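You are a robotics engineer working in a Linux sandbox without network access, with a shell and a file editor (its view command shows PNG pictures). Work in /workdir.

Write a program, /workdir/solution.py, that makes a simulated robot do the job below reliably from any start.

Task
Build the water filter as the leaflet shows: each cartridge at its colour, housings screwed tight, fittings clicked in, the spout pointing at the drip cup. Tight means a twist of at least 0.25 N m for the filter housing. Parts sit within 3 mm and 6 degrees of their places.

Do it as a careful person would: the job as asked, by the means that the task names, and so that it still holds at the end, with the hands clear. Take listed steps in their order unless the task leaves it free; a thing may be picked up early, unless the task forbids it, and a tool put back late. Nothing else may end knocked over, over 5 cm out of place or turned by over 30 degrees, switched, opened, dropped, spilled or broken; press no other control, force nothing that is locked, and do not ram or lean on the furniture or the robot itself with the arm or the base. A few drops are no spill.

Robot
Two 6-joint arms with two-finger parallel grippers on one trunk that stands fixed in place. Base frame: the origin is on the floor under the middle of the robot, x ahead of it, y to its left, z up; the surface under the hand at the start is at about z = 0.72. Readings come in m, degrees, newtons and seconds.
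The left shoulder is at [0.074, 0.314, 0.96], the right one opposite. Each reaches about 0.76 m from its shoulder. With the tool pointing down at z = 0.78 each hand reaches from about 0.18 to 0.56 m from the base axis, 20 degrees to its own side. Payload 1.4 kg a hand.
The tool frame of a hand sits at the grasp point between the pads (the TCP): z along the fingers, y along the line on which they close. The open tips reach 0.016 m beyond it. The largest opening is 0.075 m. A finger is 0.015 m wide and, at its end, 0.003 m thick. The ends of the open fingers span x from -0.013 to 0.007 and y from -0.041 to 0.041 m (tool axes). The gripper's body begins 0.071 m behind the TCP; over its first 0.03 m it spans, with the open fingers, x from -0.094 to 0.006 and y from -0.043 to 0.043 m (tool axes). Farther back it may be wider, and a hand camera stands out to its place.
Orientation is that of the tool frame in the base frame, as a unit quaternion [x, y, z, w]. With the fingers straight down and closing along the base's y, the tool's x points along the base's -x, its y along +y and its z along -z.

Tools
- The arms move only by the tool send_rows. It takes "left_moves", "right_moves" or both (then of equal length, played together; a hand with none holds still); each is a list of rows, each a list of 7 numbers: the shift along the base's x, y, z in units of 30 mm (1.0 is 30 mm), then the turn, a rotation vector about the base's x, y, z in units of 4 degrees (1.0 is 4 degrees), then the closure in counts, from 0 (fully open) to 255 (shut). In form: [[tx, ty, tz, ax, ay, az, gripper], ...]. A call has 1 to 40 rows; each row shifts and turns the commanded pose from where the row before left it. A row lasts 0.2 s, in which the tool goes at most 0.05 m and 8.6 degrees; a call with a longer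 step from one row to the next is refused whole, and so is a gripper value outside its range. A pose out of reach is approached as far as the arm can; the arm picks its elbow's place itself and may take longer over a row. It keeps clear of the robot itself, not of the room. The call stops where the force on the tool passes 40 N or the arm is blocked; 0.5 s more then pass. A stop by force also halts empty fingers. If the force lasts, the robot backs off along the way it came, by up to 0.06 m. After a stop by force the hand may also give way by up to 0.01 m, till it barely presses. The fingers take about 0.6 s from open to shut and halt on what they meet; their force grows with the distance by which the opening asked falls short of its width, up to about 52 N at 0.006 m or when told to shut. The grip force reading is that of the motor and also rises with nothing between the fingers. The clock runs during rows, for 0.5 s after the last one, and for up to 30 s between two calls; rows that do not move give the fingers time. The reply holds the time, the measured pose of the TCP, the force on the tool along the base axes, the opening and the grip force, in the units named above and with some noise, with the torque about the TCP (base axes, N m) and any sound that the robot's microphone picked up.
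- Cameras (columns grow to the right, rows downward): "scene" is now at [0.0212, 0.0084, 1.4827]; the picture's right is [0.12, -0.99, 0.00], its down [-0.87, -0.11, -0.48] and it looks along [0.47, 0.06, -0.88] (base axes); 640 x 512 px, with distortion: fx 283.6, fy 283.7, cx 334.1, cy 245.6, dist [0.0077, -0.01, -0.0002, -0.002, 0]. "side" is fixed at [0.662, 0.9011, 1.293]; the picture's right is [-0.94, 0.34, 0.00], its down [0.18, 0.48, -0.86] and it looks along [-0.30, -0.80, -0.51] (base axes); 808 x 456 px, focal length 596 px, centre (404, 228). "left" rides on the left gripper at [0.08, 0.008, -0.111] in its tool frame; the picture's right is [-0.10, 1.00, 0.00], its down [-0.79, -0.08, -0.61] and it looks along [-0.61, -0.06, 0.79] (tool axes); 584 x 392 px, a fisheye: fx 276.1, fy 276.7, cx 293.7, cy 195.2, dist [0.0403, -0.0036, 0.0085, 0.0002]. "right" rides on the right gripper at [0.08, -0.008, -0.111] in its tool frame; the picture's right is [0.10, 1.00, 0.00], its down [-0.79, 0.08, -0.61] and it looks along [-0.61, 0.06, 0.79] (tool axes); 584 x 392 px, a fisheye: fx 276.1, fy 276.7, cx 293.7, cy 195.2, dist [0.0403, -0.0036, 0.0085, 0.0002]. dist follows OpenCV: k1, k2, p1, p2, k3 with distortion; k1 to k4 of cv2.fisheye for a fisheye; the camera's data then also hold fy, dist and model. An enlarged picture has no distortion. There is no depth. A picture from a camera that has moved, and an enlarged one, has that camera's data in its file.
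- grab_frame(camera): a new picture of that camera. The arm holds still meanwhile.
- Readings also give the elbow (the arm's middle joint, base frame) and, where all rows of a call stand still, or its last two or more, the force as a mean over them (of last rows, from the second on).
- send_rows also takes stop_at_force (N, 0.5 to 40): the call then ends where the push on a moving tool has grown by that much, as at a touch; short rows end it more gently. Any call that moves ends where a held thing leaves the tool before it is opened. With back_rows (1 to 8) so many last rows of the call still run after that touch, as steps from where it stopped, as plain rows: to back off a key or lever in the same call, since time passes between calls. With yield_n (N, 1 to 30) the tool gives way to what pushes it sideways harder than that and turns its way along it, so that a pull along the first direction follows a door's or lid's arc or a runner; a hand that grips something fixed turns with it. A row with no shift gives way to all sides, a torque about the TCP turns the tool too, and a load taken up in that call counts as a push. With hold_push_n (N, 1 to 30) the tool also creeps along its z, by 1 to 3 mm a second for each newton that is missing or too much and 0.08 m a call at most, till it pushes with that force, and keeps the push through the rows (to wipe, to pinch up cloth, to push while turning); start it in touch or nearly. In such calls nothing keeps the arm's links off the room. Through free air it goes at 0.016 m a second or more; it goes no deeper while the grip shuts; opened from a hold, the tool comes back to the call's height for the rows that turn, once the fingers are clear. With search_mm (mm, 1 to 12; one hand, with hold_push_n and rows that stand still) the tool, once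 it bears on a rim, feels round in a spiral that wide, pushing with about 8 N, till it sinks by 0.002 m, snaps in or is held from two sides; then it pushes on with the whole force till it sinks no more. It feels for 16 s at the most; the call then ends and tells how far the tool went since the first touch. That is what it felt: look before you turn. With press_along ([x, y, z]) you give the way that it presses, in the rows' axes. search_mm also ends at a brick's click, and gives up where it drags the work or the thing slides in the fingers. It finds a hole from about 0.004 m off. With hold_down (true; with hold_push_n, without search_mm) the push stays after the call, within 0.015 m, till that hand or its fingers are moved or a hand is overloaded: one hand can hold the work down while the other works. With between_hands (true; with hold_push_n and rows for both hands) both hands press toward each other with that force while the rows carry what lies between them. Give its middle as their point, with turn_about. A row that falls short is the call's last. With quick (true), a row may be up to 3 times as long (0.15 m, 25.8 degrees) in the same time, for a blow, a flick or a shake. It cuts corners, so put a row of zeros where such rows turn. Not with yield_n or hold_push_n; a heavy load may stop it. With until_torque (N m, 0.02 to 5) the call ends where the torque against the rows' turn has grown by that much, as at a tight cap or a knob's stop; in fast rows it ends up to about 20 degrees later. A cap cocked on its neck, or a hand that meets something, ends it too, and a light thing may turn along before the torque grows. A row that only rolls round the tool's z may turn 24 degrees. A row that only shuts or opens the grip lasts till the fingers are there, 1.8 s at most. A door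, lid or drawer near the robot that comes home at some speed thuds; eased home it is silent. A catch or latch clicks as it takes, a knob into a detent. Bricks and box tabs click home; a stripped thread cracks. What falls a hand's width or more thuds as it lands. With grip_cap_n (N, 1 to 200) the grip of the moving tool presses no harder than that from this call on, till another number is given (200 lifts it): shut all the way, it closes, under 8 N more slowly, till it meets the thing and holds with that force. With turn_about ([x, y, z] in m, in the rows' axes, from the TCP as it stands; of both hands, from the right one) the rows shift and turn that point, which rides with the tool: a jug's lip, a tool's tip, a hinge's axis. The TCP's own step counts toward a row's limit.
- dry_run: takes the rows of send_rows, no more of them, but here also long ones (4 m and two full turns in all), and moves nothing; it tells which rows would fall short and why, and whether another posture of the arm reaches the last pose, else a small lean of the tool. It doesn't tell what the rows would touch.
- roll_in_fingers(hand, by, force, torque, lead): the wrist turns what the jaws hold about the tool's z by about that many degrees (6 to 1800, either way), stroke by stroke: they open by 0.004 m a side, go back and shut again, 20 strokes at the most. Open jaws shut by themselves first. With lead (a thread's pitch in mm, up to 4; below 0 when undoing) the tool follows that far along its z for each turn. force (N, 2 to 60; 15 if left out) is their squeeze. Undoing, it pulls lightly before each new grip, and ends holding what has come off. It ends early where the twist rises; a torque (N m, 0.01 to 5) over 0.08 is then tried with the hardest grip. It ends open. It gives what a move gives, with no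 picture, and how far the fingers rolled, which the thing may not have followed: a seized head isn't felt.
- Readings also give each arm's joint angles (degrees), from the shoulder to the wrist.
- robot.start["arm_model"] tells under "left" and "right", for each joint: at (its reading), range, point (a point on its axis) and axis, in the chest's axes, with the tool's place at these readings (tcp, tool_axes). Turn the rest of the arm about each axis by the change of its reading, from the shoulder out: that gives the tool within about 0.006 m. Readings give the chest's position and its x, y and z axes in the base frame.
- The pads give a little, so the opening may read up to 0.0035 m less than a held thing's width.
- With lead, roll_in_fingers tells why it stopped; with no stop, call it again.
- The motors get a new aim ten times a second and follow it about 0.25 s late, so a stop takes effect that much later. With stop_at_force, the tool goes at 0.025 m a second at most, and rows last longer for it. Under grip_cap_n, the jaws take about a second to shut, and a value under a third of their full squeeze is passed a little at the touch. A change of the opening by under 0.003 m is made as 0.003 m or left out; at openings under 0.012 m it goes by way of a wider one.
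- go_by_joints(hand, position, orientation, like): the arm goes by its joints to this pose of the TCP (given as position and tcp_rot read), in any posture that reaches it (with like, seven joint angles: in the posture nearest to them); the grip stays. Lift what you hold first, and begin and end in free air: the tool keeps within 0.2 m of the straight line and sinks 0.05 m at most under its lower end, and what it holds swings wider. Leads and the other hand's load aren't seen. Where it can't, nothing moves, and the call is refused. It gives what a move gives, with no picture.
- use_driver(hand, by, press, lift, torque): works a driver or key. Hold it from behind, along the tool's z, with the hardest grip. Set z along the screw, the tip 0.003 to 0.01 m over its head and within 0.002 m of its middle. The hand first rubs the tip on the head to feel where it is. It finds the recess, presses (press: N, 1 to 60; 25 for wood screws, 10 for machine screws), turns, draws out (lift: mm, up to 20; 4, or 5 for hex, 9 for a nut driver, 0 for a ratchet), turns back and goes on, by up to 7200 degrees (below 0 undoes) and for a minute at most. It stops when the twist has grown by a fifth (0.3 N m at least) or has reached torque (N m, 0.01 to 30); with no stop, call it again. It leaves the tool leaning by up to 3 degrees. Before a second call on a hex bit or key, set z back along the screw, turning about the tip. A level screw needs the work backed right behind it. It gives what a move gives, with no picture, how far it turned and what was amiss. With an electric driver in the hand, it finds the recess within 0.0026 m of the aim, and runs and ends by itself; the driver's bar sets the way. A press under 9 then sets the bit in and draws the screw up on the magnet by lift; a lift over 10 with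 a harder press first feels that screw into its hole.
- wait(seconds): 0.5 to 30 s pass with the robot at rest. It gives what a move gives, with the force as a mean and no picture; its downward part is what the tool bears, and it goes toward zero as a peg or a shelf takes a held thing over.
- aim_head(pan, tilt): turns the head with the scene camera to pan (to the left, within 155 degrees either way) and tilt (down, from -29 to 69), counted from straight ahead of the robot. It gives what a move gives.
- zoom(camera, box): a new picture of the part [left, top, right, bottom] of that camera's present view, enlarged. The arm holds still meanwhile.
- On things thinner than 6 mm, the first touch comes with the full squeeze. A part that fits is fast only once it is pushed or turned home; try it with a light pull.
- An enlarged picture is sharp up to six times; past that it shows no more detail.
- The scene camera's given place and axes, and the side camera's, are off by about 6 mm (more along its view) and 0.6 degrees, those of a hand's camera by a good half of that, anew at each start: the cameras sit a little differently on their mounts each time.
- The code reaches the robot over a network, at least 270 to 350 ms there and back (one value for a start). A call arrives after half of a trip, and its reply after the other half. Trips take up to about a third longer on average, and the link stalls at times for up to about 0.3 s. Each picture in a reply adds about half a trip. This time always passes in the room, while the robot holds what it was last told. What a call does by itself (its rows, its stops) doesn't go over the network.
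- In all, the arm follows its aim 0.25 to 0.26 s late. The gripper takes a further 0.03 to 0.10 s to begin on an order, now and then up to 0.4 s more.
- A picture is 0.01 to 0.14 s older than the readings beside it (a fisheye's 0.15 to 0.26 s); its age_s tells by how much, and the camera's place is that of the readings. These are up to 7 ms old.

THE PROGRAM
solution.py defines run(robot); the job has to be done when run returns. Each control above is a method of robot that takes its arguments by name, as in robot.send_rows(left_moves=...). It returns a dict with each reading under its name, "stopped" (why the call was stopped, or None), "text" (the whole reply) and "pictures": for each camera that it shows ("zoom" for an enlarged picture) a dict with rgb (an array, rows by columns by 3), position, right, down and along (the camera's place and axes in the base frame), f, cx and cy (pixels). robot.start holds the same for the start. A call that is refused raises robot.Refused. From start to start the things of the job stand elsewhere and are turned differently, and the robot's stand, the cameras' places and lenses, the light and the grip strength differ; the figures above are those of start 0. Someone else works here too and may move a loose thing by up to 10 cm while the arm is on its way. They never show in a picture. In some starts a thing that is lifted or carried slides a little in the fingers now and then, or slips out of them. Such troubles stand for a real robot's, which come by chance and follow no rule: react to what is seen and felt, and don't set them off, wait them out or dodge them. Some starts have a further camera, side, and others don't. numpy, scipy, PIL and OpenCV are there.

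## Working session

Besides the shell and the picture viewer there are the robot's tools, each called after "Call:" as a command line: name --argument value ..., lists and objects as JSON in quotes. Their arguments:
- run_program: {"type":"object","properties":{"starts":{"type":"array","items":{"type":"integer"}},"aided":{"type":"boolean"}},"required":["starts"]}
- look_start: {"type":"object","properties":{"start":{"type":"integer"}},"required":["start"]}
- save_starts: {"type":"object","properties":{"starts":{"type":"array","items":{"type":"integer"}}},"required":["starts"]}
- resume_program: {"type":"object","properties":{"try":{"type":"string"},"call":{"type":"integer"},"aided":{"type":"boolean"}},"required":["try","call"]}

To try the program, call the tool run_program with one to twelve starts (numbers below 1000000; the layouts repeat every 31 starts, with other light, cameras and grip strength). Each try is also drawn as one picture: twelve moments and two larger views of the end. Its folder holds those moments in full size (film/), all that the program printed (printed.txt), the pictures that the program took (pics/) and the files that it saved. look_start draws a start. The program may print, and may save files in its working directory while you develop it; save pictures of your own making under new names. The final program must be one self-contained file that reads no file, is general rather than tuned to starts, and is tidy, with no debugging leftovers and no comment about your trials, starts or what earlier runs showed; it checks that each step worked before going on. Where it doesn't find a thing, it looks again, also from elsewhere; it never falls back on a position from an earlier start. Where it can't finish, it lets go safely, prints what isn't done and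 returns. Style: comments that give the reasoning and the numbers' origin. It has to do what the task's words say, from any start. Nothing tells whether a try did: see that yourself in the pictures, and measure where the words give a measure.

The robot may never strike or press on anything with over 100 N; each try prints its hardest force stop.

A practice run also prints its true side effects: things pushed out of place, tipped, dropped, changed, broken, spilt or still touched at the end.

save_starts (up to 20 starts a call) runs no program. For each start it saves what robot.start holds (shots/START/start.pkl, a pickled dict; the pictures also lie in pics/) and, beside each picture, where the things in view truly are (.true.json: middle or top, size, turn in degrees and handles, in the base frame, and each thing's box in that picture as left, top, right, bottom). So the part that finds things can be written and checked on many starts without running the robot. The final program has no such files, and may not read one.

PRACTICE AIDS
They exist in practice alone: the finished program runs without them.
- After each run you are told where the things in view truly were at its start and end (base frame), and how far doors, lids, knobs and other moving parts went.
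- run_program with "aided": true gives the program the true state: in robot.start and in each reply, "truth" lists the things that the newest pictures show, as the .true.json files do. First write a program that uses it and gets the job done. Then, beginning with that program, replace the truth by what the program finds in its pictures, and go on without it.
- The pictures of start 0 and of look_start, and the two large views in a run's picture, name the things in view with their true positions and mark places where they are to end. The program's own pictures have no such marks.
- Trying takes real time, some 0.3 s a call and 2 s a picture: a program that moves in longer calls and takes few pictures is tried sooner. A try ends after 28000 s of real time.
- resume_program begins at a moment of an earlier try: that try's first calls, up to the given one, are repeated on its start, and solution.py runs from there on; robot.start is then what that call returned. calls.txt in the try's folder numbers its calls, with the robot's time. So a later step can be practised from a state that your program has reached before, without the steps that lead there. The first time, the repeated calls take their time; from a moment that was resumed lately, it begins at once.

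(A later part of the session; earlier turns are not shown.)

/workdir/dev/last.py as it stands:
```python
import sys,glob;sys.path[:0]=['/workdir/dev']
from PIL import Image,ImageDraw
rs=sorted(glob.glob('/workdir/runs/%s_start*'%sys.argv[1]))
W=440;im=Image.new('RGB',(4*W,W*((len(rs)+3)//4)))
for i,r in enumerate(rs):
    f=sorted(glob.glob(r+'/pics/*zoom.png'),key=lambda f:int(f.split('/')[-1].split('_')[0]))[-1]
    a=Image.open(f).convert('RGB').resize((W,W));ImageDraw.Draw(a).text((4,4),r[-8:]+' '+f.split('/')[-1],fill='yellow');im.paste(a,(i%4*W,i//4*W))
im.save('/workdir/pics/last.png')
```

Call:
run_program --starts '[353,384,319,316]'

```text
start 353: the program ran to its end; ended at 1906 s after 800 calls; force stops 0; side effects: none; picture: runs/056_start353/film.png
truly, at the start (base frame, m): water filter base middle [0.487, -0.012, 0.75], turned 92.0 degrees; seal ring middle [0.282, 0.09, 0.734], turned -93.0 degrees; sediment cartridge middle [0.354, 0.269, 0.777], turned 175.0 degrees; spacer disc middle [0.358, -0.035, 0.725], turned -81.0 degrees; seal ring middle [0.277, 0.003, 0.734], turned -93.0 degrees; carbon cartridge middle [0.376, 0.194, 0.777], turned -165.0 degrees; spacer disc middle [0.656, -0.336, 0.725], turned 103.0 degrees; seal ring middle [0.272, -0.085, 0.734], turned -93.0 degrees; ceramic cartridge middle [0.48, 0.184, 0.777], turned -3.0 degrees; spacer disc middle [0.47, -0.223, 0.725], turned 120.0 degrees; drip cup middle [0.324, -0.189, 0.73], turned 173.0 degrees; drip grid middle [0.277, 0.205, 0.733], turned -121.0 degrees; filter housing middle [0.302, 0.391, 0.748], turned 99.0 degrees; filter housing middle [0.443, 0.305, 0.785], turned -90.0 degrees; filter housing middle [0.535, 0.308, 0.748],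 turned 11.0 degrees; inlet nipple middle [0.452, -0.38, 0.73], turned 158.0 degrees
truly, at the end (base frame, m): water filter base middle [0.487, -0.012, 0.75], turned 92.0 degrees; seal ring middle [0.458, -0.014, 0.758], turned -18.0 degrees; sediment cartridge middle [0.46, -0.101, 0.813], turned 87.0 degrees; spacer disc middle [0.454, 0.075, 0.866], turned -44.0 degrees; seal ring middle [0.454, 0.075, 0.758], turned -158.0 degrees; carbon cartridge middle [0.457, -0.013, 0.813], turned 118.0 degrees; spacer disc middle [0.457, -0.013, 0.866], turned 167.0 degrees; seal ring middle [0.461, -0.101, 0.758], turned -159.0 degrees; ceramic cartridge middle [0.454, 0.075, 0.813], turned -12.0 degrees; spacer disc middle [0.46, -0.101, 0.866], turned 77.0 degrees; drip cup middle [0.54, -0.047, 0.744], turned -88.0 degrees; drip grid middle [0.541, -0.047, 0.751], turned 92.0 degrees; filter housing middle [0.46, -0.101, 0.825], turned 174.0 degrees; filter housing middle [0.457, -0.013, 0.825], turned -64.0 degrees; filter housing middle [0.454, 0.075, 0.825], turned 87.0 degrees; inlet nipple middle [0.541, -0.122, 0.764], turned -108.0 degrees
The water filter is built.

start 384: the program ran to its end; ended at 1900 s after 811 calls; force stops 0; side effects: none; picture: runs/056_start384/film.png
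truly, at the start (base frame, m): water filter base middle [0.487, -0.012, 0.75], turned 92.0 degrees; seal ring middle [0.282, 0.09, 0.734], turned -93.0 degrees; sediment cartridge middle [0.354, 0.269, 0.777], turned 175.0 degrees; spacer disc middle [0.358, -0.035, 0.725], turned -81.0 degrees; seal ring middle [0.277, 0.003, 0.734], turned -93.0 degrees; carbon cartridge middle [0.376, 0.194, 0.777], turned -165.0 degrees; spacer disc middle [0.656, -0.336, 0.725], turned 103.0 degrees; seal ring middle [0.272, -0.085, 0.734], turned -93.0 degrees; ceramic cartridge middle [0.48, 0.184, 0.777], turned -3.0 degrees; spacer disc middle [0.47, -0.223, 0.725], turned 120.0 degrees; drip cup middle [0.324, -0.189, 0.73], turned 173.0 degrees; drip grid middle [0.277, 0.205, 0.733], turned -121.0 degrees; filter housing middle [0.302, 0.391, 0.748], turned 99.0 degrees; filter housing middle [0.443, 0.305, 0.785], turned -90.0 degrees; filter housing middle [0.535, 0.308, 0.748], turned 11.0 degrees; inlet nipple middle [0.452, -0.38, 0.73], turned 158.0 degrees
truly, at the end (base frame, m): water filter base middle [0.488, -0.012, 0.75], turned 92.0 degrees; seal ring middle [0.458, -0.013, 0.758], turned -17.0 degrees; sediment cartridge middle [0.46, -0.101, 0.813], turned 176.0 degrees; spacer disc middle [0.461, -0.101, 0.866], turned -88.0 degrees; seal ring middle [0.455, 0.075, 0.758], turned 146.0 degrees; carbon cartridge middle [0.458, -0.014, 0.813], turned 149.0 degrees; spacer disc middle [0.455, 0.075, 0.866], turned 172.0 degrees; seal ring middle [0.461, -0.101, 0.758], turned -159.0 degrees; ceramic cartridge middle [0.455, 0.075, 0.813], turned -21.0 degrees; spacer disc middle [0.458, -0.014, 0.866], turned -155.0 degrees; drip cup middle [0.54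, -0.047, 0.744], turned -88.0 degrees; drip grid middle [0.541, -0.046, 0.751], turned 92.0 degrees; filter housing middle [0.461, -0.101, 0.825], turned 176.0 degrees; filter housing middle [0.458, -0.013, 0.825], turned -63.0 degrees; filter housing middle [0.455, 0.075, 0.825], turned 76.0 degrees; inlet nipple middle [0.541, -0.123, 0.764], turned -122.0 degrees
The water filter is built.

start 319: the program ran to its end; ended at 2187 s after 906 calls; force stops 0; side effects: none; picture: runs/056_start319/film.png
truly, at the start (base frame, m): water filter base middle [0.461, -0.053, 0.75], turned 90.0 degrees; seal ring middle [0.291, 0.042, 0.734], turned -87.0 degrees; sediment cartridge middle [0.265, 0.234, 0.777], turned -89.0 degrees; spacer disc middle [0.313, -0.474, 0.725], turned -103.0 degrees; seal ring middle [0.295, -0.046, 0.734], turned -87.0 degrees; carbon cartridge middle [0.47, 0.143, 0.777], turned -89.0 degrees; spacer disc middle [0.551, -0.469, 0.725], turned 85.0 degrees; seal ring middle [0.3, -0.133, 0.734], turned -87.0 degrees; ceramic cartridge middle [0.541, 0.19, 0.777], turned -67.0 degrees; spacer disc middle [0.683, -0.35, 0.725], turned 134.0 degrees; drip cup middle [0.267, -0.249, 0.73], turned -83.0 degrees; drip grid middle [0.298, 0.159, 0.733], turned -163.0 degrees; filter housing middle [0.298, 0.361, 0.748], turned 80.0 degrees; filter housing middle [0.415, 0.228, 0.785], turned -58.0 degrees; filter housing middle [0.577, 0.299, 0.748], turned -155.0 degrees; inlet nipple middle [0.358, -0.495, 0.73], turned -9.0 degrees
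truly, at the end (base frame, m): water filter base middle [0.461, -0.053, 0.75], turned 90.0 degrees; seal ring middle [0.431, -0.141, 0.758], turned -136.0 degrees; sediment cartridge middle [0.43, -0.141, 0.813], turned -130.0 degrees; spacer disc middle [0.431, -0.053, 0.866], turned 32.0 degrees; seal ring middle [0.432, -0.053, 0.758], turned -145.0 degrees; carbon cartridge middle [0.431, -0.053, 0.813], turned -122.0 degrees; spacer disc middle [0.431, 0.035, 0.866], turned -148.0 degrees; seal ring middle [0.432, 0.035, 0.758], turned -180.0 degrees; ceramic cartridge middle [0.431, 0.034, 0.813], turned -17.0 degrees; spacer disc middle [0.431, -0.141, 0.866], turned 165.0 degrees; drip cup middle [0.512, -0.091, 0.744], turned 90.0 degrees; drip grid middle [0.513, -0.091, 0.751], turned -90.0 degrees; filter housing middle [0.431, -0.053, 0.825], turned -179.0 degrees; filter housing middle [0.431, -0.141, 0.825], turned -115.0 degrees; filter housing middle [0.432, 0.035, 0.825], turned 83.0 degrees; inlet nipple middle [0.511, -0.166, 0.764], turned -9.0 degrees
The water filter is built.

start 316: the program ran to its end; ended at 1932 s after 803 calls; force stops 0; side effects: none; picture: runs/056_start316/film.png
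truly, at the start (base frame, m): water filter base middle [0.398, 0.049, 0.75], turned -98.0 degrees; seal ring middle [0.221, 0.15, 0.734], turned -88.0 degrees; sediment cartridge middle [0.424, 0.245, 0.777], turned 0.0 degrees; spacer disc middle [0.375, -0.359, 0.725], turned 13.0 degrees; seal ring middle [0.224, 0.062, 0.734], turned -88.0 degrees; carbon cartridge middle [0.419, 0.305, 0.777], turned -7.0 degrees; spacer disc middle [0.328, -0.146, 0.725], turned -11.0 degrees; seal ring middle [0.228, -0.026, 0.734], turned -88.0 degrees; ceramic cartridge middle [0.614, 0.318, 0.777], turned 10.0 degrees; spacer disc middle [0.496, -0.147, 0.725], turned -88.0 degrees; drip cup middle [0.248, -0.151, 0.73], turned -98.0 degrees; drip grid middle [0.229, 0.34, 0.733], turned -24.0 degrees; filter housing middle [0.249, 0.466, 0.748], turned 101.0 degrees; filter housing middle [0.387, 0.417, 0.748], turned -163.0 degrees; filter housing middle [0.549, 0.428, 0.748], turned -140.0 degrees; inlet nipple middle [0.579, -0.193, 0.73], turned -70.0 degrees
truly, at the end (base frame, m): water filter base middle [0.398, 0.049, 0.75], turned -98.0 degrees; seal ring middle [0.427, 0.046, 0.758], turned 131.0 degrees; sediment cartridge middle [0.44, 0.133, 0.813], turned -15.0 degrees; spacer disc middle [0.427, 0.045, 0.866], turned 163.0 degrees; seal ring middle [0.416, -0.042, 0.758], turned -131.0 degrees; carbon cartridge middle [0.428, 0.045, 0.813], turned 4.0 degrees; spacer disc middle [0.439, 0.133, 0.866], turned 31.0 degrees; seal ring middle [0.439, 0.133, 0.758], turned 151.0 degrees; ceramic cartridge middle [0.415, -0.042, 0.813], turned 12.0 degrees; spacer disc middle [0.415, -0.042, 0.866], turned -167.0 degrees; drip cup middle [0.352, 0.092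, 0.744], turned -98.0 degrees; drip grid middle [0.353, 0.092, 0.751], turned -98.0 degrees; filter housing middle [0.415, -0.042, 0.825], turned 175.0 degrees; filter housing middle [0.427, 0.045, 0.825], turned 157.0 degrees; filter housing middle [0.44, 0.132, 0.825], turned 113.0 degrees; inlet nipple middle [0.364, 0.167, 0.764], turned -128.0 degrees
The water filter is built.
```

```bash
cd /workdir; sed -i "s/glob.glob('\/workdir\/runs\/%s_start\*'%sys.argv\[1\])/glob.glob('\/workdir\/runs\/05[56]_start*')/" dev/last.py; timeout 40 python3 dev/last.py x; cmp solution.py runs/056_start353/solution.py && echo same
```

```text
same
```

View /workdir/pics/last.png

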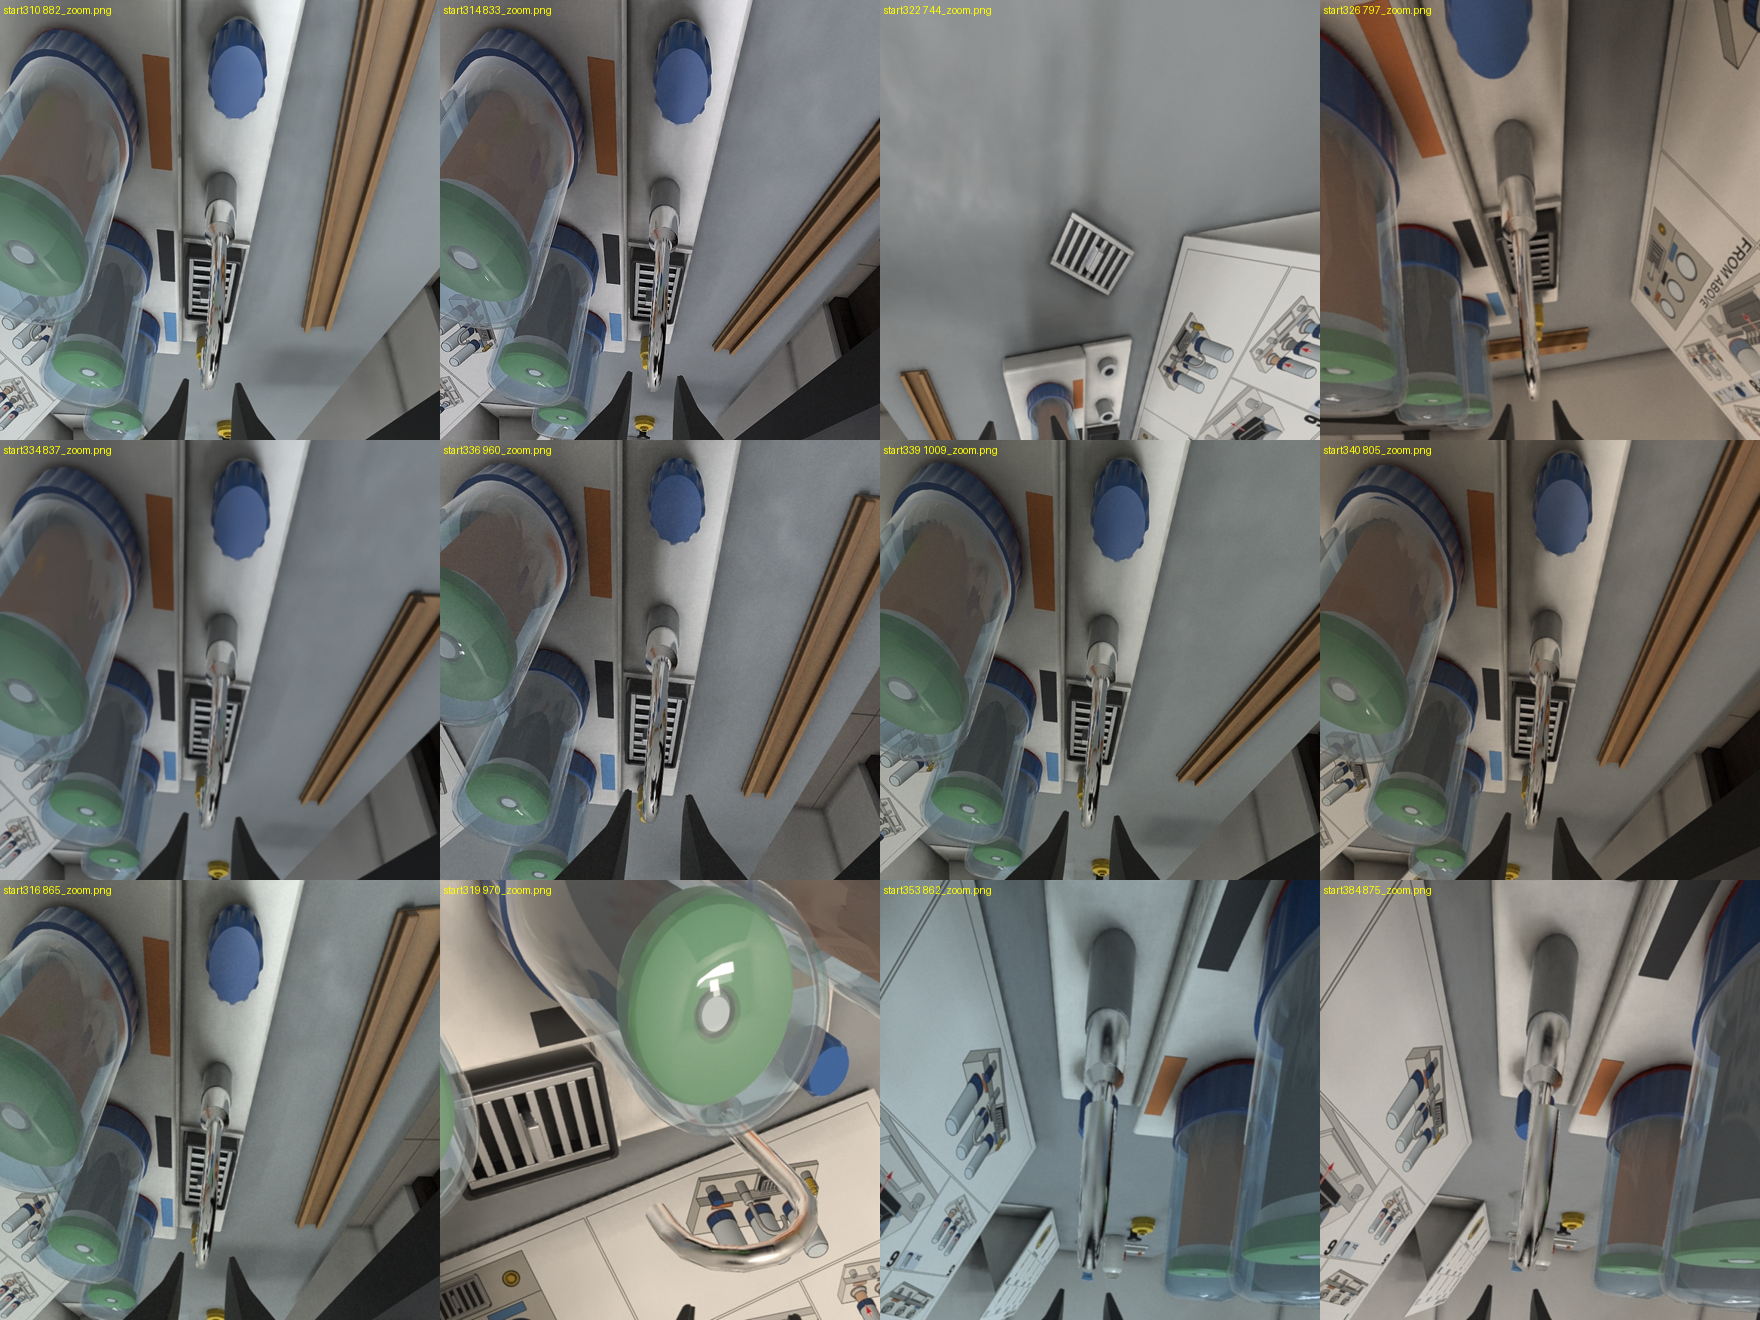

